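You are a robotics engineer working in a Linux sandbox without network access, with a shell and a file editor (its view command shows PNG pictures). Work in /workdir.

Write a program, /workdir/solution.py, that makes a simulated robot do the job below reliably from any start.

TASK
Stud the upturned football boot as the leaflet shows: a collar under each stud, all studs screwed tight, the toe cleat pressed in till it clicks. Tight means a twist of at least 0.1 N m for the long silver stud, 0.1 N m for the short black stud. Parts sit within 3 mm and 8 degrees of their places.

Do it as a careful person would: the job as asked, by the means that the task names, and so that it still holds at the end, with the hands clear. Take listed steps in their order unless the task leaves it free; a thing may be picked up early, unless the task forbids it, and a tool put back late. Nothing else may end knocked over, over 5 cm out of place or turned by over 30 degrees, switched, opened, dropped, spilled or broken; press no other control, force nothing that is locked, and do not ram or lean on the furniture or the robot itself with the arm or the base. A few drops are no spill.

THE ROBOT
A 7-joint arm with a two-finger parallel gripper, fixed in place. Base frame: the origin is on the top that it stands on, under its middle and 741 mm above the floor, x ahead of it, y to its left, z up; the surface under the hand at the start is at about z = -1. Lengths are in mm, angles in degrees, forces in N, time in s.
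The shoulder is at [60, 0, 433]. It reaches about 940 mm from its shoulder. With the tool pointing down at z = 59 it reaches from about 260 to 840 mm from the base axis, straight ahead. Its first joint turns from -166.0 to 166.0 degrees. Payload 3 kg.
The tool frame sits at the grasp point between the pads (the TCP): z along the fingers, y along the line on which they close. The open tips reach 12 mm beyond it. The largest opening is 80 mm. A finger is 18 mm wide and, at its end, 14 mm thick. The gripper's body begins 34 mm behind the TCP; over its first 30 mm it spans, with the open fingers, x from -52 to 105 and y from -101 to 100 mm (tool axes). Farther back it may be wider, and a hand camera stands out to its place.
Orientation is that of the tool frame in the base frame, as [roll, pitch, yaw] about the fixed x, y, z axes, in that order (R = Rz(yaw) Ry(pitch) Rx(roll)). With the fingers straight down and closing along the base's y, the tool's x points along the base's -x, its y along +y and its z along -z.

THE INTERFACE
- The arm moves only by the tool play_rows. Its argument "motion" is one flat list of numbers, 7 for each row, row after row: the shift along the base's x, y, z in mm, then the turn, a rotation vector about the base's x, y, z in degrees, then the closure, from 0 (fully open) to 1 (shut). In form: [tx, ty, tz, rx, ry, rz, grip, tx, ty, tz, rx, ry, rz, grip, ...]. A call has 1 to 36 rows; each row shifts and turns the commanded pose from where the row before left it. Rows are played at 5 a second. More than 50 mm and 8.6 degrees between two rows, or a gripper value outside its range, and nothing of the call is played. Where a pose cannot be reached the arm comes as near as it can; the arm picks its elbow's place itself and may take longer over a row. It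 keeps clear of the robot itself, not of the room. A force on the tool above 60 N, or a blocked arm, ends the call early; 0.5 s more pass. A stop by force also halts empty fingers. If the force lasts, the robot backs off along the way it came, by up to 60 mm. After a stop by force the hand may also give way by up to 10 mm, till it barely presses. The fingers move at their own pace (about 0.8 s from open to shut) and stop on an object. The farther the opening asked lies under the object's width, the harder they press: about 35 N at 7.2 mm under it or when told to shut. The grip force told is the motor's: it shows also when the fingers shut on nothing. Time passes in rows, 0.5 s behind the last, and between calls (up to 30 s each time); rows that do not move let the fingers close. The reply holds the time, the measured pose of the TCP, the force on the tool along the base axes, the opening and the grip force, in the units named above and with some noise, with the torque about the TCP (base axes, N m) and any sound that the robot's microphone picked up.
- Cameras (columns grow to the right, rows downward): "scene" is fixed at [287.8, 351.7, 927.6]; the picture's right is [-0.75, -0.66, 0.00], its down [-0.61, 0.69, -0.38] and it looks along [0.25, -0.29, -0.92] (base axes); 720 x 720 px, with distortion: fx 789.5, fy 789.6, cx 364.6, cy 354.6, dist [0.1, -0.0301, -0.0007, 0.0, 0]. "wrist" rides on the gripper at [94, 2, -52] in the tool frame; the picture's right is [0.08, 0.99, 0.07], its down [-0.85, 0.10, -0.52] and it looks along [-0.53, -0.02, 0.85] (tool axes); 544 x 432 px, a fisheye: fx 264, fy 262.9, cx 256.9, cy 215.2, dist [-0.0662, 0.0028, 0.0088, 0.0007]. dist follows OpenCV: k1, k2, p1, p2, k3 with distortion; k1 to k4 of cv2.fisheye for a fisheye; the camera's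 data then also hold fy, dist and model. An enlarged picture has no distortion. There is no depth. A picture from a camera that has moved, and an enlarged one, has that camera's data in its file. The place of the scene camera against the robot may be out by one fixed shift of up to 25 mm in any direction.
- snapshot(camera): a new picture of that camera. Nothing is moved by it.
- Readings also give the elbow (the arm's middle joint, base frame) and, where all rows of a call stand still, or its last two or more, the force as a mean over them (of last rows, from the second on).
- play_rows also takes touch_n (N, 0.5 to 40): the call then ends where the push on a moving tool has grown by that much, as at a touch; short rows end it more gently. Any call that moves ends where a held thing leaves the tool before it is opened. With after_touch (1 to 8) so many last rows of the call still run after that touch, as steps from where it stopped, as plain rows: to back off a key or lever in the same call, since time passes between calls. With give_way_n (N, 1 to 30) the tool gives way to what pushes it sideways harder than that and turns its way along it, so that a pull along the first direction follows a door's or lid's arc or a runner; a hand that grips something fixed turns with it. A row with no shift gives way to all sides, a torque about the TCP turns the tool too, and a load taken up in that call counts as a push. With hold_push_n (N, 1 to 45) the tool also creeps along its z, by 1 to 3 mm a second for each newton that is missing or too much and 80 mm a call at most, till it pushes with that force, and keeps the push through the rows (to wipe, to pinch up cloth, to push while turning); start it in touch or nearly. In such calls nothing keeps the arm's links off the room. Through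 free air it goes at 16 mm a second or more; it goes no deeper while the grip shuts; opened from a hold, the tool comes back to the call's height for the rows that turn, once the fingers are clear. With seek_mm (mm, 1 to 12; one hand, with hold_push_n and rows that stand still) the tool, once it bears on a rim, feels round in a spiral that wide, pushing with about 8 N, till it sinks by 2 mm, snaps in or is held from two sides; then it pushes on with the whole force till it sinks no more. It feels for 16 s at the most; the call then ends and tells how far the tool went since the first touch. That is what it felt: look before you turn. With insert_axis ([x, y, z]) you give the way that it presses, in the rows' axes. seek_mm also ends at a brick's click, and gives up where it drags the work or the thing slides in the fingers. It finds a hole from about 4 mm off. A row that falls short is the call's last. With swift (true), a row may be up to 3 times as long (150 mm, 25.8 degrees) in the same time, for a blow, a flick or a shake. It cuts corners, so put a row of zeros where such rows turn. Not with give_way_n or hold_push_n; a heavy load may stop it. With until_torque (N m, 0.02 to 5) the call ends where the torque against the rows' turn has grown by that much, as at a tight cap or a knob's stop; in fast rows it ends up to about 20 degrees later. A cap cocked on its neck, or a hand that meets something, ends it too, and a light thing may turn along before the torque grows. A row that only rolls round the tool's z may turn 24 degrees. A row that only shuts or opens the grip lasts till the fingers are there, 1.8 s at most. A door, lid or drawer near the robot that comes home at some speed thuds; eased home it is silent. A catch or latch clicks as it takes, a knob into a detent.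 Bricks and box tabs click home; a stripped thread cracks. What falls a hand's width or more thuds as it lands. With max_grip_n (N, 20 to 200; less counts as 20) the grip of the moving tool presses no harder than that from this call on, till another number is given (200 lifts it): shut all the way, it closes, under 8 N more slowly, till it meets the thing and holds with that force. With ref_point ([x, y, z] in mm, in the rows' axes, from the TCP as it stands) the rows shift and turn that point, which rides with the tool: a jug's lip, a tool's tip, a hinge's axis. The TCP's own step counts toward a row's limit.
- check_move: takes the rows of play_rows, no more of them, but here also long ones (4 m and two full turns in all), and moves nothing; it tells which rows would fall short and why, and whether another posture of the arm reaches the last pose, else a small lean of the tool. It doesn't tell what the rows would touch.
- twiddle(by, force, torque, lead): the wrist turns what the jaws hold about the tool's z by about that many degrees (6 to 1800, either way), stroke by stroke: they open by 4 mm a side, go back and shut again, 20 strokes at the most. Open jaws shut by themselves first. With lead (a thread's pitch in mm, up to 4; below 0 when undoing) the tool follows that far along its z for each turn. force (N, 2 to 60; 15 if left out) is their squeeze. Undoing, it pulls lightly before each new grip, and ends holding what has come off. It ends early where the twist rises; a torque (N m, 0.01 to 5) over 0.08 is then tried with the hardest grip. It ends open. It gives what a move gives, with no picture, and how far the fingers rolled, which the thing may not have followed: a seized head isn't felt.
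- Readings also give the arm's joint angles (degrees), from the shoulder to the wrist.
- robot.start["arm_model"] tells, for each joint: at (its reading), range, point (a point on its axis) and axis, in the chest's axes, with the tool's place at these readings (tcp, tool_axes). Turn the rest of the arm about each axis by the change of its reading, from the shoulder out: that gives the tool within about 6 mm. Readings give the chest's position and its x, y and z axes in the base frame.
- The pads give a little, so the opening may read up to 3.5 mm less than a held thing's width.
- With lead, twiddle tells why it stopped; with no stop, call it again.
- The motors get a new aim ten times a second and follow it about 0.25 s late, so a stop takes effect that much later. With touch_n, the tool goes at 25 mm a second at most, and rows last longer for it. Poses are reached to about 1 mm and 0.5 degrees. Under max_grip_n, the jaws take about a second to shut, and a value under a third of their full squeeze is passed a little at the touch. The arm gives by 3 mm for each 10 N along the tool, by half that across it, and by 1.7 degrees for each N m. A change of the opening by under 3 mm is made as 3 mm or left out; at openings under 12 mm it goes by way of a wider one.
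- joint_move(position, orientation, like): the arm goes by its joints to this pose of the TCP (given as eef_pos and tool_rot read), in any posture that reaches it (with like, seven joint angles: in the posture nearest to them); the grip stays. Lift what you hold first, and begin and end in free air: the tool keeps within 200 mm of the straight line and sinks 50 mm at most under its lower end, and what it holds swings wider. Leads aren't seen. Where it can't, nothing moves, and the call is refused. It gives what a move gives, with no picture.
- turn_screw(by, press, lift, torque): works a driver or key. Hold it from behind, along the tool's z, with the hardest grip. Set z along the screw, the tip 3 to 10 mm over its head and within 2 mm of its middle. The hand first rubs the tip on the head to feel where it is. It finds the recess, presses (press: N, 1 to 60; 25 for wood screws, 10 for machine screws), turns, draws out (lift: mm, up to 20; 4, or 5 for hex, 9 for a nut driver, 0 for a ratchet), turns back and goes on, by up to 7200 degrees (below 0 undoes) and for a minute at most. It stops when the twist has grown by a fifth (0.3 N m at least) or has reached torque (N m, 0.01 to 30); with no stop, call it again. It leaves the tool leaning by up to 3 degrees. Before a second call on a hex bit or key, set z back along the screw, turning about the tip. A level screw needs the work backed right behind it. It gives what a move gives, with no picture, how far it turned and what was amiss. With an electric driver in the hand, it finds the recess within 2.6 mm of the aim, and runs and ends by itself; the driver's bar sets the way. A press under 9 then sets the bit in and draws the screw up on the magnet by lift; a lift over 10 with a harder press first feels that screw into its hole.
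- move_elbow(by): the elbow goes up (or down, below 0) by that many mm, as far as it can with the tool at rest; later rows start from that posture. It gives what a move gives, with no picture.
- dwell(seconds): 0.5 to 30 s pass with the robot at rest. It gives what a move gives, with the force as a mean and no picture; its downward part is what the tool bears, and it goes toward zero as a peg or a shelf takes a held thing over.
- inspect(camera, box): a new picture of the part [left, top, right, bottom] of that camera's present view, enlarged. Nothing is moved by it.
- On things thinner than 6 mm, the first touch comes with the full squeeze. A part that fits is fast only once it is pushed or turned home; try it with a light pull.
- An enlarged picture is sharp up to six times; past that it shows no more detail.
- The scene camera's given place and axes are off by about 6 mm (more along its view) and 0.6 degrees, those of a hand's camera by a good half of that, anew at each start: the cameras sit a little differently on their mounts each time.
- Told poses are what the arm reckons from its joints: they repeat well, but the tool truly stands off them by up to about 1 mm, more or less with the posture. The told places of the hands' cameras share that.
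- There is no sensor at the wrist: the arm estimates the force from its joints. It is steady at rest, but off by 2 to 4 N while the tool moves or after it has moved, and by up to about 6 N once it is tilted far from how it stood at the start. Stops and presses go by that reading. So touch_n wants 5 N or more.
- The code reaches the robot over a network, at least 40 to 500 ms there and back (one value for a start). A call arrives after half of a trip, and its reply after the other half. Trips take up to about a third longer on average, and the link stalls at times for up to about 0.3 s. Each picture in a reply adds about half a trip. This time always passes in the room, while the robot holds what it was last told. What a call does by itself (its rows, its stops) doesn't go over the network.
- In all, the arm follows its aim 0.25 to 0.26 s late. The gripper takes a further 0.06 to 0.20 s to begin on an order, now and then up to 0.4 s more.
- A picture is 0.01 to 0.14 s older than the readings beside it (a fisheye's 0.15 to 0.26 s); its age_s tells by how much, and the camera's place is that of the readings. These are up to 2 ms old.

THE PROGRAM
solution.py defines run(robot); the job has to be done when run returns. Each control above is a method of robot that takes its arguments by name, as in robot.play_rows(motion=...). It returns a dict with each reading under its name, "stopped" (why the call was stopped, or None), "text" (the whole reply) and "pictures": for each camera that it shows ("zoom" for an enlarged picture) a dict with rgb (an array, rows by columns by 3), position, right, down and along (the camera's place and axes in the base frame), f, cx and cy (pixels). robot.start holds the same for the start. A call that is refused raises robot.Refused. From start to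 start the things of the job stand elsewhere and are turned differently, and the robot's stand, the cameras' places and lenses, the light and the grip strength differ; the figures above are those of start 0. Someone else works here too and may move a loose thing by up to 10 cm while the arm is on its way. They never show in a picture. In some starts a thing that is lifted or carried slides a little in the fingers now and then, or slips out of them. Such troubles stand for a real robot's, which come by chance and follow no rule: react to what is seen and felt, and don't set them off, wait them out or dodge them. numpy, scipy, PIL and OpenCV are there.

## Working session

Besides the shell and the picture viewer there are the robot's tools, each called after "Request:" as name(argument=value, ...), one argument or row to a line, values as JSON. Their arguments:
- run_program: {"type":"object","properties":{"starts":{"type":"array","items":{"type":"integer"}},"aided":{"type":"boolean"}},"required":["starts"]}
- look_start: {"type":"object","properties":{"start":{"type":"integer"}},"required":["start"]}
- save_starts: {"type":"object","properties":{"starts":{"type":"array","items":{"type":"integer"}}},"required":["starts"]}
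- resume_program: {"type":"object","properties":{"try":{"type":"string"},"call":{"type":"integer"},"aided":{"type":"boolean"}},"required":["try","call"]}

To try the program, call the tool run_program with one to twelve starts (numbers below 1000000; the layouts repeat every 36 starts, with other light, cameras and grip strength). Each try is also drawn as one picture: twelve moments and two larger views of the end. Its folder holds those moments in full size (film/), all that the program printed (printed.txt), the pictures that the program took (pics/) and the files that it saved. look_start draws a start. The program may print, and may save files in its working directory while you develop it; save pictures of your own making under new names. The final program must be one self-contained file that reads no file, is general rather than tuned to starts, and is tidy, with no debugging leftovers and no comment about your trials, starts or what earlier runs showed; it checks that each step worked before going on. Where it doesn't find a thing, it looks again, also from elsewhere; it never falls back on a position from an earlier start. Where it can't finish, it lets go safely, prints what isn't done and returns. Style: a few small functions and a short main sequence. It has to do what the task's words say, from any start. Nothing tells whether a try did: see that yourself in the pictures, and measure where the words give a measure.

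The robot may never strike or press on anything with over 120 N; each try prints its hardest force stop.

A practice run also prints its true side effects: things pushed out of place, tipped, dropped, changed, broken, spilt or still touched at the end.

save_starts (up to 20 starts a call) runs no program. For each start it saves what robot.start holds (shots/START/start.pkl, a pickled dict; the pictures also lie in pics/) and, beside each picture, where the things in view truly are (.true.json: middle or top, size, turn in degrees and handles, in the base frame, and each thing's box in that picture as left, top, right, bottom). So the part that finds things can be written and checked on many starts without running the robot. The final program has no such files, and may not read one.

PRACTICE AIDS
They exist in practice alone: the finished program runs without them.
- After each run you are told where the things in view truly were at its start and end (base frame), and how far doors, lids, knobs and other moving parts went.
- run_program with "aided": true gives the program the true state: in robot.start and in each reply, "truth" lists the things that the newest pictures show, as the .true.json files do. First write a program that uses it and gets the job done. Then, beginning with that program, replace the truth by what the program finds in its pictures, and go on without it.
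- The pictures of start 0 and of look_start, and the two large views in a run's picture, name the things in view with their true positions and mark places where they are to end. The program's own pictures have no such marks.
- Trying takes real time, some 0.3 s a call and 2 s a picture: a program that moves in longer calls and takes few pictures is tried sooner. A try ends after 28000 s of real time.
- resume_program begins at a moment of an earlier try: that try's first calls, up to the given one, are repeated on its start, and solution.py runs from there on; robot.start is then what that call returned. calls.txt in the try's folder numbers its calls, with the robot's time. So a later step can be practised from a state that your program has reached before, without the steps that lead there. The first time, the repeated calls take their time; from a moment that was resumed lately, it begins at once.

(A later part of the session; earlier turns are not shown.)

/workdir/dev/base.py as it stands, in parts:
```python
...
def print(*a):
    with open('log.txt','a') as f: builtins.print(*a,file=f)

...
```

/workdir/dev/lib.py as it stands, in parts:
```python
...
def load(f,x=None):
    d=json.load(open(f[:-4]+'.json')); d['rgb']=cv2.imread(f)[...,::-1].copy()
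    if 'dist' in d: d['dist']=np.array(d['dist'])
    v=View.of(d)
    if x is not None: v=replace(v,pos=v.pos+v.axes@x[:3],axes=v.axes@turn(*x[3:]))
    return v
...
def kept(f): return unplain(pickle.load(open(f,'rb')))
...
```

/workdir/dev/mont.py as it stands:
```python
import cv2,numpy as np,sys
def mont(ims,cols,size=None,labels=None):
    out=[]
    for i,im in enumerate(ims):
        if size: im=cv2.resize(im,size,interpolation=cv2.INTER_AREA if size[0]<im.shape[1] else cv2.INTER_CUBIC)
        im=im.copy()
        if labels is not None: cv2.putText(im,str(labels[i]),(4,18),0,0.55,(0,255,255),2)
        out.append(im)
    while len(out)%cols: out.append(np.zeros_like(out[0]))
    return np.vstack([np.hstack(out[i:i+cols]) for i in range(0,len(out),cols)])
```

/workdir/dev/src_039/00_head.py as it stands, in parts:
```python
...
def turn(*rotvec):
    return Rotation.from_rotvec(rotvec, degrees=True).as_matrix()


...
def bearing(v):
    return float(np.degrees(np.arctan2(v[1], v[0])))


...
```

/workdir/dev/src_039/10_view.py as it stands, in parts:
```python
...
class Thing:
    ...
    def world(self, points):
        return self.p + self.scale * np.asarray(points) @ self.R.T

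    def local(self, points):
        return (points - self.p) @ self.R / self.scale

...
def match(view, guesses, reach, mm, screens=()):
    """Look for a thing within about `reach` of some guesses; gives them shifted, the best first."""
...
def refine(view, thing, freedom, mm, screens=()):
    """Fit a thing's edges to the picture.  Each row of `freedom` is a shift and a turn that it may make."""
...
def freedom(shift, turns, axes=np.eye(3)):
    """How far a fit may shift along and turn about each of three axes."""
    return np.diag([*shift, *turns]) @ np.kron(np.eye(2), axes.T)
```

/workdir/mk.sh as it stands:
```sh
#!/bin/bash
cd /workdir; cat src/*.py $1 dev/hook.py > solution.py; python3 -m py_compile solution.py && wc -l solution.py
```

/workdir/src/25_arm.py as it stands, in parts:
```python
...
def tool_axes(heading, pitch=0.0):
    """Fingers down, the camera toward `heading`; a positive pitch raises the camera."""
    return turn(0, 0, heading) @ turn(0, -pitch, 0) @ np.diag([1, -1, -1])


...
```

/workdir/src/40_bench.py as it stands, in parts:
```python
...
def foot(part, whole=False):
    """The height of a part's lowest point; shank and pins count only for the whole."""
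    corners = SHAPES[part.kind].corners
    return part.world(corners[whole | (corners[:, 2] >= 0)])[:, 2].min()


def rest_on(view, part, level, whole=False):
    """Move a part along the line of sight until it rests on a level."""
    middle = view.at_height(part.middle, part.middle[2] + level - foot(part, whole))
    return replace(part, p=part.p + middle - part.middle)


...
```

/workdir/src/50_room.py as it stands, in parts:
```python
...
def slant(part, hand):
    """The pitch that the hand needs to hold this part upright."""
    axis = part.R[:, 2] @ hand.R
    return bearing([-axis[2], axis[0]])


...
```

View /workdir/view/c217.png

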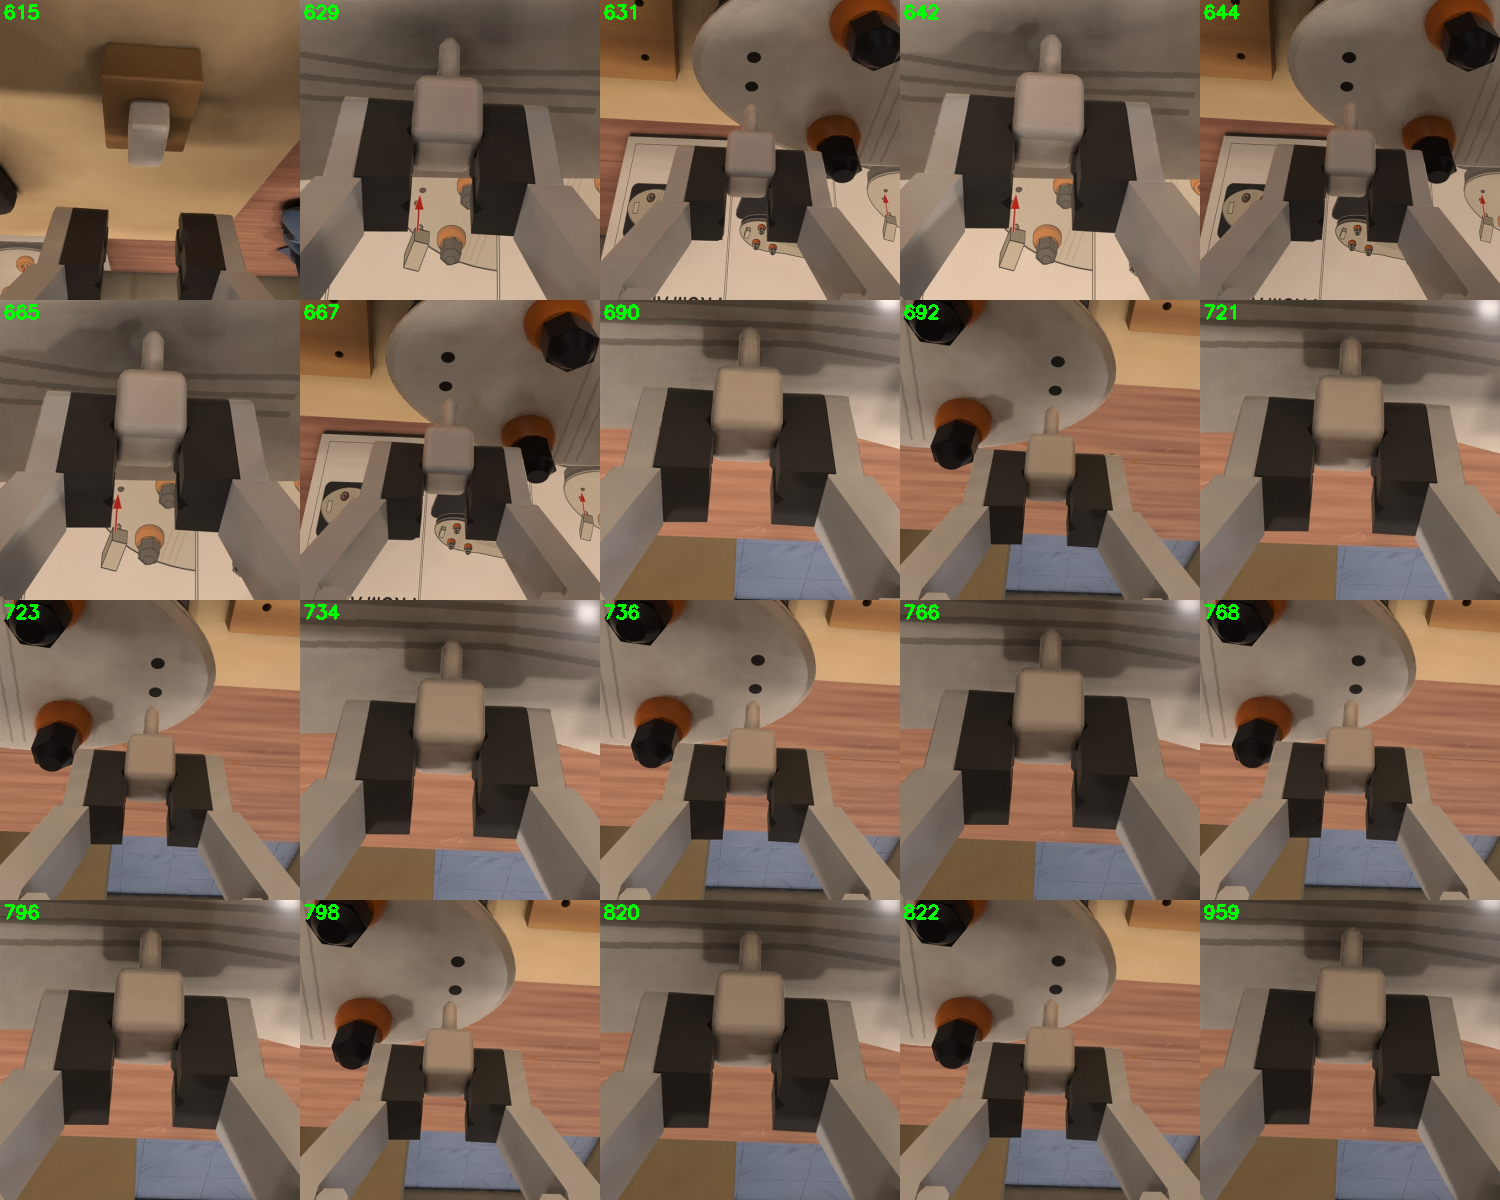

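```bash
cd /workdir; ./mk.sh; grep -h -A12 "===== fit_part cleat" runs/039_start13[0-2]/log.txt | head -3; for f in runs/03[89]*/log.txt; do echo $f; grep -v "  #" $f | sed -n '/===== fit_part cleat/,$p' | grep -E "^(gauge|offer|sight|TROUBLE)" | cut -c1-200; done | head -90; ls dev
```

```text
1590 solution.py
===== fit_part cleat [112.20, -4, 0] 0
plan <cleat [328.51 225.63  24.9 ] yaw 91.5 tilt 0.0 s 1.0416 sc 0.92> heading -92.18 pitch -5.00 slant -5.00 room 15.27
  #605 play16  t 2192.40 [329.0,224.6,195.2] [-179.9,5.0,-88.5] F [-2.3,1.0,-0.1] Tz -0.14 o 20.30 q [11,-1,32,166,20,12,-69]
runs/038_start115/log.txt
runs/038_start120/log.txt
gauge <cleat [ 521.51 -128.49  125.64] yaw -85.1 tilt 0.4 s 0.9850 sc 0.68> in hand [-0.98 -0.08 13.57] was [ 0.23  0.47 13.12] slant -0.48 -0.00
sight <holes [ 381.39 -145.63  117.7 ] yaw -84.1 tilt 0.0 s 0.9850 sc 0.98> [ 0.21 -0.67  0.  ] slid 0.09 0.77
offer cleat 0 before [-0.03 -0.16  8.84] after [-0.69 -0.07  0.75] sunk 7.13
runs/038_start121/log.txt
gauge <cleat [512.54 156.06 117.81] yaw -48.7 tilt 2.9 s 0.9417 sc 0.95> in hand [-2.17 -0.1  15.93] was [-2.39  0.18 15.81] slant 17.51 20.30
sight <holes [414.17  65.58 109.9 ] yaw -47.8 tilt 0.0 s 0.9417 sc 0.98> [-0.36 -0.91  0.  ] slid 0.20 0.84
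offer cleat 0 before [-0.29  0.16  8.65] after [-0.01  0.32  1.05] sunk 6.48
runs/038_start122/log.txt
gauge <cleat [441.18 315.76 119.09] yaw 93.6 tilt 6.2 s 0.9388 sc 0.84> in hand [ 1.03  0.05 14.21] was [ 1.39  0.41 13.9 ] slant -6.15 -4.90
sight <holes [575.87 327.83 110.8 ] yaw 93.6 tilt 0.0 s 0.9388 sc 0.98> [1.88 0.68 0.  ] slid 0.16 0.61
offer cleat 0 before [-0.18  0.28  9.76] after [-0.31  0.21  0.67] sunk 6.85
runs/038_start123/log.txt
gauge <cleat [541.67 121.9  123.03] yaw -48.0 tilt 3.0 s 0.9775 sc 0.86> in hand [-4.04 -0.03 15.53] was [-4.2   0.06 15.24] slant 22.20 25.10
sight <holes [440.46  26.66 114.8 ] yaw -47.6 tilt 0.0 s 0.9775 sc 0.99> [ 0.04 -0.72  0.  ] slid 0.43 0.58
offer cleat 0 before [-0.29 -0.24  8.99] after [0.56 0.18 0.8 ] sunk 7.02
runs/038_start124/log.txt
gauge <cleat [515.87 227.75 118.4 ] yaw 83.2 tilt 1.9 s 0.9317 sc 0.85> in hand [ 0.21  0.08 13.5 ] was [ 0.46  0.24 12.87] slant -2.06 -0.20
sight <holes [647.09 216.78 110.7 ] yaw 83.8 tilt 0.0 s 0.9317 sc 0.98> [-0.69 -0.17  0.  ] slid 0.32 0.51
offer cleat 0 before [ 0.31 -0.01  9.4 ] after [-0.11  0.14  0.4 ] sunk 7.05
runs/038_start125/log.txt
gauge <cleat [ 449.37 -154.82  126.98] yaw 88.3 tilt 0.5 s 1.0256 sc 0.70> in hand [-8.96 -0.2  13.7 ] was [-8.53 -0.39 13.85] slant 45.59 45.00
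sight <holes [ 303.1  -155.46  118.7 ] yaw -91.3 tilt 0.0 s 1.0256 sc 0.99> [ 0.04 -0.01  0.  ] slid 0.70 0.52
offer cleat 0 before [-0.78  0.46  9.6 ] after [ 0.19  0.47 -0.41] sunk 8.62
runs/038_start129/log.txt
gauge <cleat [455.56 200.02 124.19] yaw 136.3 tilt 1.1 s 0.9440 sc 0.66> in hand [-4.46  0.34 15.58] was [-4.07  0.33 15.51] slant 23.85 24.90
sight <holes [363.57 101.76 116.5 ] yaw -44.1 tilt 0.0 s 0.9440 sc 0.98> [-0.44  0.94  0.  ] slid 0.15 0.73
offer cleat 0 before [-0.08 -0.01 10.15] after [-0.16 -0.41 -0.55] sunk 8.10
runs/038_start133/log.txt
gauge <cleat [ 536.92 -166.75  131.92] yaw -83.0 tilt 0.7 s 1.0408 sc 0.72> in hand [-0.04  0.38 13.18] was [-0.27  0.17 12.62] slant -0.44 0.30
sight <holes [ 390.07 -186.89  123.5 ] yaw -82.9 tilt 0.0 s 1.0408 sc 0.98> [-0.16 -0.68  0.  ] slid 0.41 0.70
offer cleat 0 before [-0.02  0.26 10.82] after [-0.64  0.11  0.42] sunk 7.90
runs/038_start141/log.txt
gauge <cleat [496.9  283.09 137.4 ] yaw 94.2 tilt 6.3 s 1.0734 sc 0.82> in hand [ 0.16  0.3  13.7 ] was [ 0.43  0.26 13.54] slant -6.60 -5.20
sight <holes [648.57 296.6  127.9 ] yaw 93.6 tilt 0.0 s 1.0734 sc 0.98> [-0.27  0.4   0.  ] slid 0.12 0.58
offer cleat 0 before [ 0.1  -0.21 10.98] after [-0.14  0.37  0.77] sunk 7.82
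runs/038_start151/log.txt
gauge <cleat [297.65 308.55 138.41] yaw -169.3 tilt 2.5 s 1.0798 sc 0.82> in hand [-0.    0.13 13.49] was [ 0.17 -0.33 13.06] slant -2.38 -0.20
sight <holes [330.81 157.32 129.4 ] yaw 10.4 tilt 0.0 s 1.0798 sc 0.98> [ 0.67 -0.81  0.  ] slid 0.33 0.67
offer cleat 0 before [ 0.17 -0.49 10.33] after [ 0.06 -0.15  0.32] sunk 8.31
runs/038_start90/log.txt
gauge <cleat [ 517.71 -270.17  130.18] yaw -88.9 tilt 2.5 s 1.0273 sc 0.72> in hand [-1.7  -0.11 14.67] was [-2.02  0.25 14.14] slant 12.16 14.70
sight <holes [ 370.56 -278.66  121.6 ] yaw -87.7 tilt 0.0 s 1.0273 sc 0.98> [ 0.59 -0.26  0.  ] slid 0.22 0.66
offer cleat 0 before [-0.22  0.21 10.31] after [-0.22  0.31  0.81] sunk 7.41
runs/039_start115/log.txt
runs/039_start127/log.txt
gauge <cleat [ 441.43 -237.37  131.15] yaw -83.6 tilt 0.9 s 1.0276 sc 0.74> in hand [-0.32 -0.17 13.05] was [ 0.02 -0.5  12.82] slant -0.88 -0.00
sight <holes [ 296.61 -257.34  122.8 ] yaw -83.4 tilt 0.0 s 1.0276 sc 0.98> [ 0.72 -0.57  0.  ] slid 0.30 0.74
offer cleat 0 before [-0.11  0.26 11.16] after [-0.29  0.49  0.56] sunk 7.67
runs/039_start128/log.txt
gauge <cleat [254.21 395.75 129.96] yaw 177.4 tilt 3.3 s 1.0249 sc 0.92> in hand [-3.74  0.27 15.5 ] was [-4.58 -0.28 15.25] slant 21.52 25.00
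sight <holes [252.87 249.76 121.3 ] yaw -2.4 tilt 0.0 s 1.0249 sc 0.98> [0.09 0.14 0.  ] slid 0.19 0.83
offer cleat 0 before [ 0.1  -0.33 10.82] after [-0.21 -0.24  0.72] sunk 7.48
runs/039_start130/log.txt
gauge <cleat [491.67 308.64 136.7 ] yaw 93.6 tilt 6.2 s 1.0416 sc 0.81> in hand [-1.1  -0.27 13.8 ] was [ 0.49 -0.01 13.51] slant -6.27 -4.90
sight <holes [638.89 321.47 127.5 ] yaw 93.8 tilt 0.0 s 1.0416 sc 0.98> [-0.27  0.5   0.  ] slid 0.45 0.57
offer cleat 0 before [-0.11  0.27 10.8 ] after [0.02 0.76 0.6 ] sunk 7.73
runs/039_start131/log.txt
gauge <cleat [517.09 259.31 119.64] yaw -33.9 tilt 0.5 s 0.9469 sc 0.68> in hand [-0.54 -0.03 14.06] was [ 0.01  0.82 13.16] slant -0.38 -0.30
sight <holes [444.58 143.92 112.  ] yaw -33.3 tilt 0.0 s 0.9469 sc 0.98> [ 0.21 -1.19  0.  ] slid 0.14 0.68
offer cleat 0 before [0.14 0.05 9.15] after [-0.27  0.11  0.05] sunk 7.53
runs/039_start132/log.txt
gauge <cleat [558.8  138.68 121.55] yaw -48.3 tilt 1.8 s 0.9286 sc 0.48> in hand [-1.68 -0.31 13.75] was [-1.41  0.33 13.49] slant 3.21 5.10
sight <holes [460.84  48.14 113.9 ] yaw -48.4 tilt 0.0 s 0.9286 sc 0.98> [ 0.24 -0.75  0.  ] slid 0.34 0.69
offer cleat 0 before [0.3  0.23 9.17] after [0.07 0.43 0.77] sunk 6.66
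runs/039_start134/log.txt
gauge <cleat [486.32 250.18 125.02] yaw 92.3 tilt 0.6 s 1.0182 sc 0.78> in hand [-0.65  0.42 12.98] was [ 0.36  0.47 12.99] slant -0.35 -0.10
sight <holes [630.24 261.14 116.8 ] yaw 92.9 tilt 0.0 s 1.0182 sc 0.98> [-0.4  0.6  0. ] slid 0.46 0.52
offer cleat 0 before [-0.06 -0.2   9.73] after [-0.66 -0.17  0.33] sunk 7.82
runs/039_start135/log.txt
gauge <cleat [487.91 124.4  125.75] yaw 136.7 tilt 2.3 s 0.9791 sc 0.77> in hand [-1.57  0.65 15.47] was [-1.84  0.59 15.08] slant 12.56 15.10
sight <holes [393.6   21.68 117.6 ] yaw -44.2 tilt 0.0 s 0.9791 sc 0.98> [0.18 0.37 0.  ] slid 0.44 0.60
offer cleat 0 before [-0.06 -0.    8.65] after [ 0.25 -0.28  0.66] sunk 7.18
runs/039_start138/log.txt
gauge <cleat [232.88 448.72 133.66] yaw 1.2 tilt 0.3 s 1.0409 sc 0.76> in hand [-9.52  0.26 13.73] was [-7.72 -0.01 14.44] slant 39.99 39.90
sight <holes [242.06 299.66 125.3 ] yaw 1.5 tilt 0.0 s 1.0409 sc 0.98> [ 0.86 -1.06 -0.  ] slid 1.63 0.66
TROUBLE the cleat and its place are not seen where they should be
gauge <cleat [235.65 446.83 133.67] yaw -179.1 tilt 0.3 s 1.0409 sc 0.71> in hand [-8.18  0.38 14.84] was [-9.52  0.26 13.73] slant 40.16 39.99
sight <holes [242.84 299.9  125.3 ] yaw 1.5 tilt 0.0 s 1.0409 sc 0.99> [-0.95 -1.67  0.  ] slid 0.14 0.71
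offer cleat 0 before [ 0.   -0.01 10.69] after [-0.21 -0.42 -0.81] sunk 9.14
runs/039_start142/log.txt
gauge <cleat [536.74 175.13 117.73] yaw 130.0 tilt 0.2 s 0.9502 sc 0.57> in hand [-9.42  0.22 13.3 ] was [-9.02 -0.08 13.04] slant 44.72 45.00
sight <holes [433.37  87.5  110.1 ] yaw -50.9 tilt 0.0 s 0.9502 sc 0.98> [ 0.63  0.14 -0.  ] slid 0.85 0.76
offer cleat 0 before [-0.04  0.11  9.83] after [-0.23 -0.12  0.63] sunk 6.98
runs/039_start147/log.txt
gauge <cleat [518.75 214.49 122.94] yaw 88.3 tilt 17.3 s 0.9767 sc 0.77> in hand [ 2.19  0.25 14.77] was [ 2.09 -0.04 14.36] slant -17.19 -15.10
sight <holes [657.65 214.93 113.1 ] yaw 88.4 tilt 0.0 s 0.9767 sc 0.98> [0.02 1.08 0.  ] slid 0.52 0.75
offer cleat 0 before [0.17 0.18 9.84] after [0.1  0.08 0.94] sunk 6.87
runs/039_start187/log.txt
ba0.py
base.py
dims.py
dims2.py
e1.py
e10.py
e11.py
e2.py
e3.py
e4.py
e5.py
e6.py
e7.py
e8.py
e9.py
ed.py
final_040.py
foot.py
g1.py
hook.py
lay.py
lay2.py
lg.sh
lib.py
mont.py
mz.py
ortho.py
sole.py
src_039
src_ctx3
t7.py
t_115.py
t_115b.py
t_79.py
t_90.py
t_boot.py
t_cal.py
t_cal2.py
t_cl.py
t_cl2.py
t_cross.py
t_ex.py
t_fit.py
t_fore.py
t_g.py
t_g2.py
t_head.py
t_hue.py
t_lay.py
t_map.py
t_map2.py
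t_plan.py
t_prof.py
t_reg.py
t_sc.py
t_sec.py
t_spot.py
t_sur.py
t_surv.py
t_thread.py
t_tint.py
t_wall.py
t_why.py
tr.py
truth.py
tw.py
x1.py
x10.py
x2.py
x3.py
x4.py
x5.py
x6.py
x7.py
x8.py
x9.py
```

Request:
run_program(
  starts=[217],
)

```text
start 217: the program ran to its end; ended at 2465 s after 969 calls; force stops 2, the hardest at 60 N; side effects: none; picture: runs/042_start217/film.png
truly, at the start (base frame, mm): blue stud collar middle [292.0, 339.0, 15.0], turned -162.0 degrees; blue stud collar middle [317.0, 222.0, 15.0], turned 19.0 degrees; orange stud collar middle [359.0, 323.0, 15.0], turned 56.0 degrees; orange stud collar middle [288.0, 288.0, 15.0], turned -8.0 degrees; orange stud collar middle [207.0, 221.0, 2.0], turned -148.0 degrees; long silver stud middle [792.0, 292.0, 30.0], turned 121.0 degrees; long silver stud middle [787.0, 341.0, 30.0], turned 4.0 degrees; short black stud middle [744.0, 287.0, 28.0], turned 118.0 degrees; short black stud middle [749.0, 239.0, 28.0], turned 179.0 degrees; short black stud middle [738.0, 335.0, 28.0], turned -139.0 degrees; short black stud middle [798.0, 244.0, 28.0], turned -95.0 degrees; white toe cleat middle [337.0, 153.0, 26.0], turned -174.0 degrees; football boot stand middle [546.0, 266.0, 73.0], turned 6.0 degrees; studding board middle [549.0, 266.0, 11.0], turned 6.0 degrees
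truly, at the end (base frame, mm): blue stud collar middle [450.0, 251.0, 133.0], turned -154.0 degrees; blue stud collar middle [455.0, 209.0, 133.0], turned 20.0 degrees; orange stud collar middle [624.0, 277.0, 133.0], turned 56.0 degrees; orange stud collar middle [571.0, 274.0, 133.0], turned -15.0 degrees; orange stud collar middle [578.0, 215.0, 133.0], turned -148.0 degrees; orange stud collar middle [631.0, 218.0, 133.0], turned -143.0 degrees; long silver stud middle [455.0, 209.0, 142.0], turned 87.0 degrees; long silver stud middle [450.0, 251.0, 142.0], turned -28.0 degrees; short black stud middle [572.0, 274.0, 140.0], turned 92.0 degrees; short black stud middle [625.0, 277.0, 140.0], turned 148.0 degrees; short black stud middle [631.0, 218.0, 140.0], turned -169.0 degrees; short black stud middle [578.0, 215.0, 140.0], turned -118.0 degrees; white toe cleat middle [516.0, 219.0, 143.0], turned 21.0 degrees; football boot stand middle [548.0, 240.0, 73.0], turned 6.0 degrees; studding board middle [549.0, 266.0, 11.0], turned 6.0 degrees; studding leaflet middle [539.0, 529.0, 130.0], turned 7.0 degrees
Not fitted: 1 x cleat (the cleat does not go in).
```

```bash
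cd /workdir; cp dev/final_040.py solution.py; grep -v "  #" runs/042_start217/log.txt | sed -n '/===== fit_part cleat/,$p' | cut -c1-200 | head -70; grep -E "^calib|^real" runs/042_start217/log.txt; grep -n "60" runs/042_start217/log.txt | grep -i "force" | cut -c1-330 | grep -v "as much as was asked" | head
```

```text
===== fit_part cleat [112.20, -4, 0] 0
plan <cleat [336.05 153.55  24.99] yaw 96.0 tilt 0.0 s 1.0600 sc 0.93> heading -90.59 pitch -20.00 slant -20.00 room 14.92
seen <cleat [337.17 153.53  24.99] yaw 96.0 tilt 0.0 s 1.0600 sc 0.93> [-206.55  -58.24  -94.5 ]
placing -90.00 -20.00 0.00
gauge <cleat [516.18 229.91 140.08] yaw 96.5 tilt 17.3 s 1.0600 sc 0.70> in hand [ 0.88  0.18 15.12] was [ 3.02  0.03 14.87] slant -17.29 -20.00
sight <holes [665.75 248.61 129.4 ] yaw 96.3 tilt 0.0 s 1.0600 sc 0.98> [-0.59 -0.5   0.  ] slid 1.63 0.44
TROUBLE the cleat and its place are not seen where they should be
===== fit_part cleat [112.20, -4, 0] 1
relocate <boot [545.13 239.72 129.4 ] yaw 5.9 tilt 0.0 s 1.0600 sc 0.70> [-2.35  0.17  0.  ]
placing -90.00 -17.29 1.72
gauge <cleat [514.7  228.89 139.78] yaw 96.9 tilt 14.4 s 1.0600 sc 0.71> in hand [-0.59 -0.07 15.42] was [ 0.88  0.18 15.12] slant -14.39 -17.29
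sight <holes [665.73 248.58 129.4 ] yaw 96.4 tilt 0.0 s 1.0600 sc 0.98> [ 1.81 -0.08  0.  ] slid 2.28 0.26
TROUBLE the cleat and its place are not seen where they should be
===== fit_part cleat [112.20, -4, 0] 2
relocate <boot [545.35 239.56 129.4 ] yaw 6.1 tilt 0.0 s 1.0600 sc 0.70> [ 0.08 -0.44  0.  ]
placing -90.00 -14.39 2.93
gauge <cleat [513.85 228.14 139.57] yaw 95.7 tilt 12.5 s 1.0600 sc 0.66> in hand [-1.14  0.64 15.63] was [-0.59 -0.07 15.42] slant -12.43 -14.39
sight <holes [665.76 248.64 129.4 ] yaw 96.3 tilt 0.0 s 1.0600 sc 0.98> [1.75 0.   0.  ] slid 0.83 0.27
offer cleat 0 before [-0.15 -0.22 10.1 ] after [-0.16 -0.34 10.1 ] sunk -1.62
offer cleat 0.80 before [ 0.95 -0.56 10.29] after [ 1.15 -0.59 10.19] sunk -1.71
offer cleat -0.80 before [-0.81 -0.07 10.89] after [-0.59 -0.03 10.09] sunk -1.61
TROUBLE the cleat does not go in
===== fit_part cleat [112.20, -4, 0] 3
relocate <boot [545.21 239.49 129.4 ] yaw 6.0 tilt 0.0 s 1.0600 sc 0.69> [-1.8  -0.44  0.  ]
placing 90.00 -12.43 20.91
gauge <cleat [513.53 228.59 139.6 ] yaw -84.6 tilt 12.9 s 1.0600 sc 0.60> in hand [-0.46 -0.22 15.6 ] was [-1.14  0.64 15.63] slant -12.96 -12.43
sight <holes [666.41 247.53 129.4 ] yaw 96.3 tilt 0.0 s 1.0600 sc 0.98> [ 2.45 -1.21  0.  ] slid 0.39 0.68
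offer cleat 0 before [ 0.03 -0.33  9.89] after [-0.34  0.04  9.89] sunk -1.41
offer cleat 0.80 before [1.18 0.05 9.99] after [1.29 0.13 9.99] sunk -1.51
offer cleat -0.80 before [-0.35 -0.22  9.91] after [-0.26 -0.13  9.92] sunk -1.44
TROUBLE the cleat does not go in
===== fit_part cleat [112.20, -4, 0] 4
relocate <boot [545.37 239.6  129.4 ] yaw 6.1 tilt 0.0 s 1.0600 sc 0.71> [-2.14  0.8   0.  ]
placing 90.00 -12.96 22.38
gauge <cleat [515.92 227.31 139.61] yaw -85.0 tilt 12.9 s 1.0600 sc 0.53> in hand [-1.26  0.09 15.88] was [-0.46 -0.22 15.6 ] slant -12.73 -12.96
sight <holes [666.18 247.69 129.4 ] yaw 96.3 tilt 0.0 s 1.0600 sc 0.98> [ 1.89 -1.    0.  ] slid 0.12 0.66
offer cleat 0 before [ 0.02 -0.09 10.58] after [ 0.39 -0.33  9.88] sunk -1.40
offer cleat 0.80 before [ 1.   -0.29  9.68] after [ 1.04 -0.44  9.59] sunk -1.11
offer cleat -0.80 before [-1.04 -0.11  9.89] after [-0.85 -0.24  9.79] sunk -1.31
TROUBLE the cleat does not go in
===== fit_part cleat [112.20, -4, 0] 5
relocate <boot [545.25 239.57 129.4 ] yaw 6.0 tilt 0.0 s 1.0600 sc 0.68> [-2.06  0.56  0.  ]
placing 90.00 -12.73 23.88
gauge <cleat [514.76 228.42 139.58] yaw -84.3 tilt 12.7 s 1.0600 sc 0.65> in hand [-1.53  0.4  15.92] was [-1.26  0.09 15.88] slant -12.66 -12.73
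sight <holes [666.18 247.71 129.4 ] yaw 96.3 tilt 0.0 s 1.0600 sc 0.98> [ 2.07 -0.9   0.  ] slid 0.62 0.59
offer cleat 0 before [ 0.33 -0.16 11.08] after [ 0.64 -0.24  9.94] sunk -1.46
offer cleat 0.80 before [ 1.14 -0.19 11.08] after [ 1.29 -0.38  9.89] sunk -1.41
offer cleat -0.80 before [-0.98  0.11 10.69] after [-0.2  -0.18  9.69] sunk -1.21
TROUBLE the cleat does not go in
===== fit_part cleat [112.20, -4, 0] 6
relocate <boot [545.46 239.63 129.4 ] yaw 6.0 tilt 0.0 s 1.0600 sc 0.72> [-1.86  0.49 -0.  ]
placing 90.00 -12.66 inf
gauge <cleat [514.06 229.08 139.61] yaw -84.1 tilt 12.9 s 1.0600 sc 0.62> in hand [-1.34  0.45 15.8 ] was [-1.53  0.4  15.92] slant -12.98 -12.66
sight <holes [666.3  247.57 129.4 ] yaw 96.2 tilt 0.0 s 1.0600 sc 0.98> [ 1.94 -1.09 -0.  ] slid 0.28 0.70
offer cleat 0 before [ 0.07  0.11 10.9 ] after [ 0.36 -0.02 10.  ] sunk -1.52
offer cleat 0.80 before [ 0.54 -0.14  9.71] after [ 0.45 -0.01  9.71] sunk -1.23
offer cleat -0.80 before [-0.78 -0.18 10.51] after [-0.9  -0.36  9.91] sunk -1.43
TROUBLE the cleat does not go in
===== fit_part cleat [112.20, -4, 0] 7
relocate <boot [545.52 239.4  129.4 ] yaw 6.0 tilt 0.0 s 1.0600 sc 0.72> [-1.92  0.43  0.  ]
placing 90.00 -12.98 inf
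gauge <cleat [514.19 228.15 139.6 ] yaw -83.9 tilt 12.9 s 1.0600 sc 0.48> in hand [-1.34 -0.18 15.8 ] was [-1.34  0.45 15.8 ] slant -12.87 -12.98
sight <holes [666.08 247.63 129.4 ] yaw 96.2 tilt 0.0 s 1.0600 sc 0.98> [ 1.79 -0.89  0.  ] slid 0.54 0.70
offer cleat 0 before [ 0.2  -0.11  9.71] after [ 0.41 -0.03  9.71] sunk -1.23
offer cleat 0.80 before [ 0.9  -0.21  9.91] after [ 0.94 -0.02  9.9 ] sunk -1.42
offer cleat -0.80 before [-0.57 -0.06 10.5 ] after [-0.57 -0.06 10.  ] sunk -1.52
TROUBLE the cleat does not go in
===== fit_part cleat [112.20, -4, 0] 8
relocate <boot [545.56 239.57 129.4 ] yaw 6.0 tilt 0.0 s 1.0600 sc 0.71> [-1.67  0.49  0.  ]
placing 90.00 -12.87 inf
calib 55 [ 1.45  0.14 -2.27 -0.31 -0.07 -0.13] <boot [546.17 265.22 129.74] yaw 5.7 tilt 0.0 s 1.0596 sc 0.90>
calib 55 [ 1.43 -0.05 -2.1  -0.3  -0.07 -0.13] <boot [546.15 265.22 129.4 ] yaw 5.7 tilt 0.0 s 1.0600 sc 0.90>
real 3864.70 cpu 149.15
203:  #157 twid0 {'by': 950, 'lead': 0.8, 'force': 30, 'torque': 0.2} t 399.30 [449.3,277.0,150.6] [-179.6,0.3,-150.5] F [1.1,-0.8,-0.5] Tz 0.09 o 24.60 q [40,21,-4,141,4,18,4] fingers rolled: 950.0 strokes: 7
271:  #215 twid0 {'by': 950, 'lead': 0.8, 'force': 30, 'torque': 0.2} t 632.00 [453.6,234.2,149.8] [-179.9,-0.8,-154.7] F [1.5,-0.1,-0.8] Tz 0.08 o 24.60 q [33,20,-2,144,2,17,4] fingers rolled: 950.0 strokes: 7
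278:  #222 twid0 {'by': 950, 'lead': 0.8, 'force': 30, 'torque': 0.2} t 705.80 [453.2,233.7,153.0] [-180.0,0.1,-155.4] F [2.4,0.0,-0.3] Tz 0.09 o 25.60 q [37,19,-5,144,6,16,2] fingers rolled: 950.0 strokes: 7
501:  #393 twid0 {'by': 950, 'lead': 0.8, 'force': 30, 'torque': 0.2} t 1090.80 [572.9,273.2,151.7] [179.4,-0.3,-158.0] F [2.0,1.0,-1.0] Tz 0.13 o 24.60 q [28,32,0,119,1,29,5] fingers rolled: 950.0 strokes: 7
565:  #447 twid0 {'by': 950, 'lead': 0.8, 'force': 30, 'torque': 0.2} t 1318.00 [625.5,276.7,151.2] [179.9,-0.7,-159.4] F [2.5,0.5,1.2] Tz 0.11 o 24.60 q [22,38,4,108,-4,35,8] fingers rolled: 950.0 strokes: 7
572:  #454 twid0 {'by': 950, 'lead': 0.8, 'force': 30, 'torque': 0.2} t 1390.20 [625.7,276.9,152.3] [-179.3,0.5,-159.1] F [1.6,0.9,0.5] Tz -0.12 o 25.60 q [23,38,3,108,-5,33,8] fingers rolled: 950.0 strokes: 7
619:  #494 play20 {'touch_n': 6} t 1470.00 [577.2,213.8,157.9] [179.8,8.8,-143.5] F [-1.3,-1.0,2.2] Tz 0.01 o 16.00 q [12,28,9,130,-6,14,-11] stops so far: 1, the hardest at 60 N stopped in row 4: the force on the tool passed its limit at 60 N (the readings are from after the stop)
632:  #504 twid0 {'by': 950, 'lead': 0.8, 'force': 30, 'torque': 0.2} t 1549.40 [578.0,214.8,150.2] [179.6,-0.5,-162.7] F [2.6,1.1,0.4] Tz -0.09 o 27.50 q [19,30,4,124,-3,27,7] stops so far: 1, the hardest at 60 N fingers rolled: 950.0 strokes: 7
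639:  #511 twid0 {'by': 950, 'lead': 0.8, 'force': 30, 'torque': 0.2} t 1621.70 [578.3,214.8,150.8] [179.0,-0.2,-162.7] F [2.2,1.6,1.7] Tz 0.00 o 26.60 q [17,30,5,124,-4,26,7] stops so far: 1, the hardest at 60 N fingers rolled: 950.0 strokes: 7
646:  #518 twid0 {'by': 950, 'lead': 0.8, 'force': 30, 'torque': 0.2} t 1658.40 [577.9,214.9,152.6] [-179.8,-0.1,-115.9] F [1.9,0.1,1.3] Tz 0.08 o 26.60 q [8,30,13,124,-15,27,-31] stops so far: 1, the hardest at 60 N fingers rolled: 216.0 strokes: 4 stopped: the twist at the wrist rose to the torque asked for
```

```bash
cd /workdir; ls runs/042_start217 | grep -E "state|f0[6-9].*png" | tr '\n' ' '; echo; cat dev/x10.py; cat dev/lib.py | head -60; python3 - <<'E'
import cv2,glob,numpy as np
fs=[f for f in sorted(glob.glob('runs/042_start217/f0*.png')) if int(f.split('/f')[1][:4])>=570][:10]
ims=[]
for f in fs:
    im=cv2.resize(cv2.imread(f),(320,320)); cv2.putText(im,f.split('/')[-1],(3,18),0,0.6,(0,255,255),1); ims.append(im)
cv2.imwrite('view/c217b.png',np.vstack([np.hstack(ims[i:i+5]) for i in range(0,10,5)]))
E
```

```text
f0600_held.png f0602_site.png f0613_held.png f0615_site.png f0646_held.png f0648_site.png f0679_held.png f0681_site.png f0705_held.png f0707_site.png f0731_held.png f0733_site.png f0764_held.png f0766_site.png f0790_held.png f0792_site.png f0818_held.png f0820_site.png f0855_held.png f0857_site.png f0884_held.png f0886_site.png f0918_held.png f0920_site.png f0946_held.png f0948_site.png state01_90.pkl state02_113.pkl state03_173.pkl state04_231.pkl state05_259.pkl state06_286.pkl state07_322.pkl state08_361.pkl state09_409.pkl state10_463.pkl state11_520.pkl state12_566.pkl 

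def run(robot):
    arm = Arm(robot); bench = set_up(arm)
    for _ in range(3):
        survey(arm, bench)
import sys,glob,json,pickle,os
sys.path.insert(0,'/workdir/dev')
from mont import mont
import types
M=types.ModuleType('sol'); sys.modules['sol']=M
exec(compile(''.join(open(f).read() for f in sorted(glob.glob('/workdir/src/*.py'))),'sol','exec'),M.__dict__)
globals().update({k:v for k,v in M.__dict__.items() if not k.startswith('__')})
np.set_printoptions(precision=2,suppress=True,linewidth=170)
def load(f,x=None):
    d=json.load(open(f[:-4]+'.json')); d['rgb']=cv2.imread(f)[...,::-1].copy()
    if 'dist' in d: d['dist']=np.array(d['dist'])
    v=View.of(d)
    if x is not None: v=replace(v,pos=v.pos+v.axes@x[:3],axes=v.axes@turn(*x[3:]))
    return v
def draw(view,things,half=20,px=400,screens=(),gain=1.0,mid=None,above=False):
    p=view.patch(things[0].p if mid is None else mid,half,2*half/px,above); im=(255*(np.nan_to_num(p.rgb)/255)**(1/gain)).astype('u1')[:px,:px,::-1].copy()
    for t in things:
        for u in t.edges(p,screens)[1]: cv2.circle(im,tuple((u*4).round().astype(int)),3,(0,255,0),-1,cv2.LINE_AA,2)
    return cv2.resize(im,(px,px))
def things(T,key):
    if isinstance(T,dict): T=T['things']
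    return [t for t in T if key in t['name']]
def unplain(o):
    if isinstance(o,dict) and 'focal' in o: return View(o['rgb'] if o['rgb'].ndim==3 else cv2.imdecode(o['rgb'],1),o['pos'],o['axes'],o['focal'],o['centre'],o.get('fisheye',o.get('dist')))
    if isinstance(o,dict) and 'kind' in o and 'R' in o: return Thing(**o)
    if isinstance(o,list): return [unplain(x) for x in o]
    if isinstance(o,dict): return {k:unplain(x) for k,x in o.items()}
    return o
def kept(f): return unplain(pickle.load(open(f,'rb')))
h=open('/workdir/dev/hook.py').read(); exec(h[h.index('def _fmt'):h.index('def note')])
def note(*a): print(*map(_fmt,a))
M.note=note
def plane(v,T,xs,ys,k,g=10):
    X,Y=np.meshgrid(np.arange(*xs,1/k),np.arange(ys[1],ys[0],-1/k))
    im=sample(v.rgb,v.project(T.world(np.stack([X,Y,0*X],-1))))[...,::-1].copy()
    for a in range(*xs,g): im[::3,int((a-xs[0])*k)]=(0,200,0) if a%50 else (0,0,255)
    for a in range(ys[0]+g,ys[1],g): im[int((ys[1]-a)*k),::3]=(0,200,0) if a%50 else (0,0,255)
    return im
class Rb:
    n=0
    def check_move(s,**k): s.n+=1; return {}
def world_of(f):
    D=kept(f); st=int(f.split('start')[1].split('/')[0]); r=Rb(); r.start=pickle.load(open(f'/workdir/shots/{st%36}/start.pkl','rb')); arm=Arm(r); arm.mount=D.pop('mount')
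    b=Bench(**{k:v for k,v in D.items() if k in Bench.__dataclass_fields__})
    if not isinstance(b.home,Thing): b.home=replace(b.boot,p=b.home)
    return arm,b
def why(arm,bench,p,n=6):
    ob=bench.obstacles(p.middle); rows=[]
    for (hd,c),pi in itertools.product(grasp_headings(p,bench),range(-25,56,5)):
        h,sl=hand_on(p,tool_axes(hd,pi))
        if in_reach(h):
            f=finger_room(h,width(p,h)+PLAY,ob); b=body_room(arm,h,ob)
            rows.append((min(f+4,b),round(wrap(hd-bearing(bench.boot.R[:,0]))),pi,round(f,1),round(b,1),round(sl,1),int(np.argmin([outside(o,h.world(arm.skin)).min() for o in ob]))))
    return [r[1:] for r in sorted(rows)[::-1][:n]]
```

View /workdir/view/c217b.png

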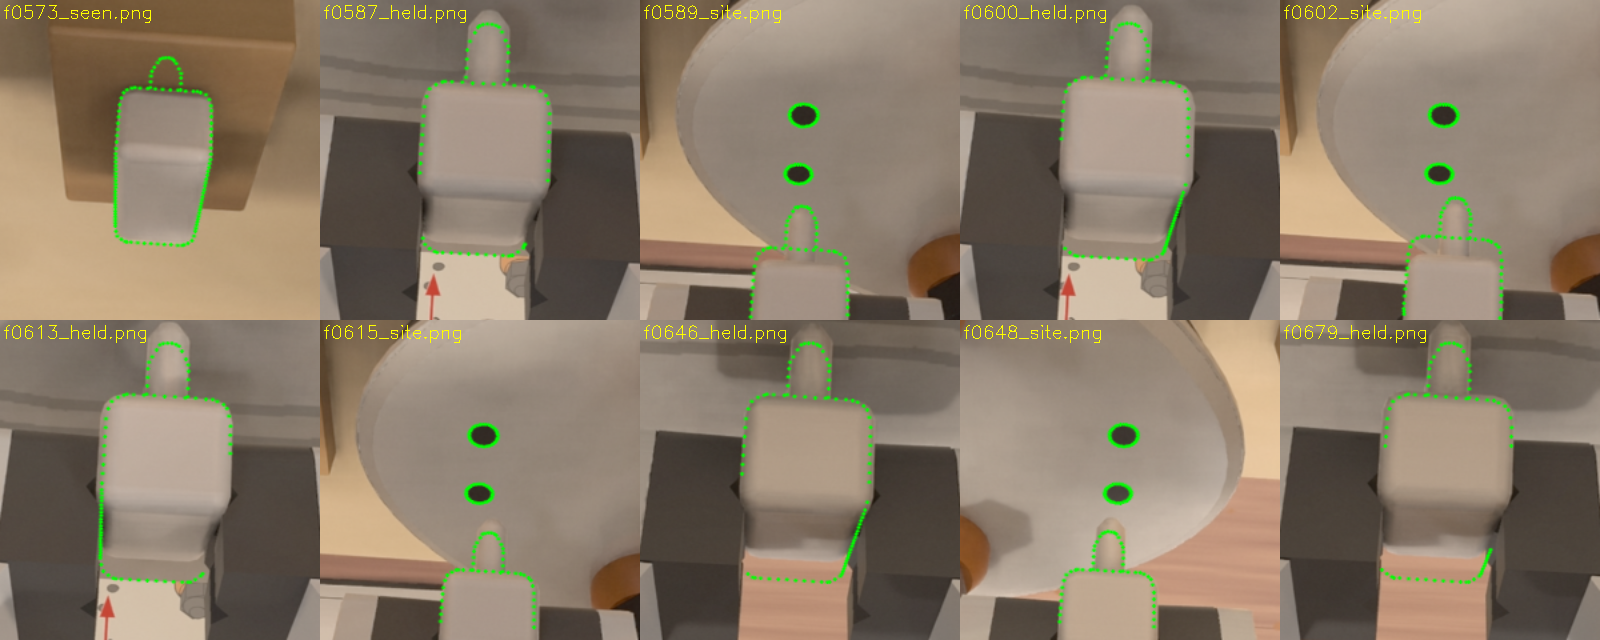

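```bash
cd /workdir; cat > dev/t_cl3.py <<'E'
from lib import *
import multiprocessing as mp
def one(f):
    D=kept(f); load=D['load']
    if load is None or load.kind!='cleat': return None
    hand,view,screens=D['hand'],D['view'],D['screens']; old=D['things'][0]; z=foot(old,True); R=hand.R
    held=replace(load,p=hand.world(load.p),R=hand.R@load.R)
    out=[]
    for lean in range(-9,10,3):
        loose=freedom([2,2,0],[0.5,0.15,1],tool_axes(bearing(R[:,0])))
        guess=rest_on(view,replace(held,R=turn(*lean*R[:,1])@held.R),z,True)
        fit=rest_on(view,refine(view,match(view,[guess],5,0.3,screens)[0],loose,0.15,screens),z,True)
        out.append(f"{slant(fit,hand):6.1f}/{hand.local(fit.p)[0]:5.1f}/{fit.score:.2f}")
    return f"{f[5:-9]:22s} was {slant(held,hand):5.1f}/{load.p[0]:5.1f} got {slant(old,hand):5.1f}/{hand.local(old.p)[0]:5.1f}/{old.score:.2f} |"+' '.join(out)
fs=[]
for d in sorted(glob.glob('runs/03[5-9]*'))+['runs/042_start217','runs/030_start10','runs/031_start10','runs/030_start23']:
    s=glob.glob(d+'/state12_*')
    if s:
        n=int(s[0].split('_')[-1][:-4]); fs+=[f for f in sorted(glob.glob(d+'/f*_held.pkl')) if int(f.split('/f')[1][:4])>n][:5]
with mp.Pool(2) as p:
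    for r in p.imap(one,fs):
        if r: print(r)
E
time OMP_NUM_THREADS=1 PYTHONPATH=dev python3 dev/t_cl3.py
```

```text
Traceback (most recent call last):
  File "/workdir/dev/t_cl3.py", line 1, in <module>
    from lib import *
  File "/workdir/dev/lib.py", line 3, in <module>
    from mont import mont
  File "/workdir/dev/mont.py", line 1, in <module>
    import cv2,numpy as np,sys
ModuleNotFoundError: No module named 'cv2'

real	0m0.035s
user	0m0.030s
sys	0m0.005s
```

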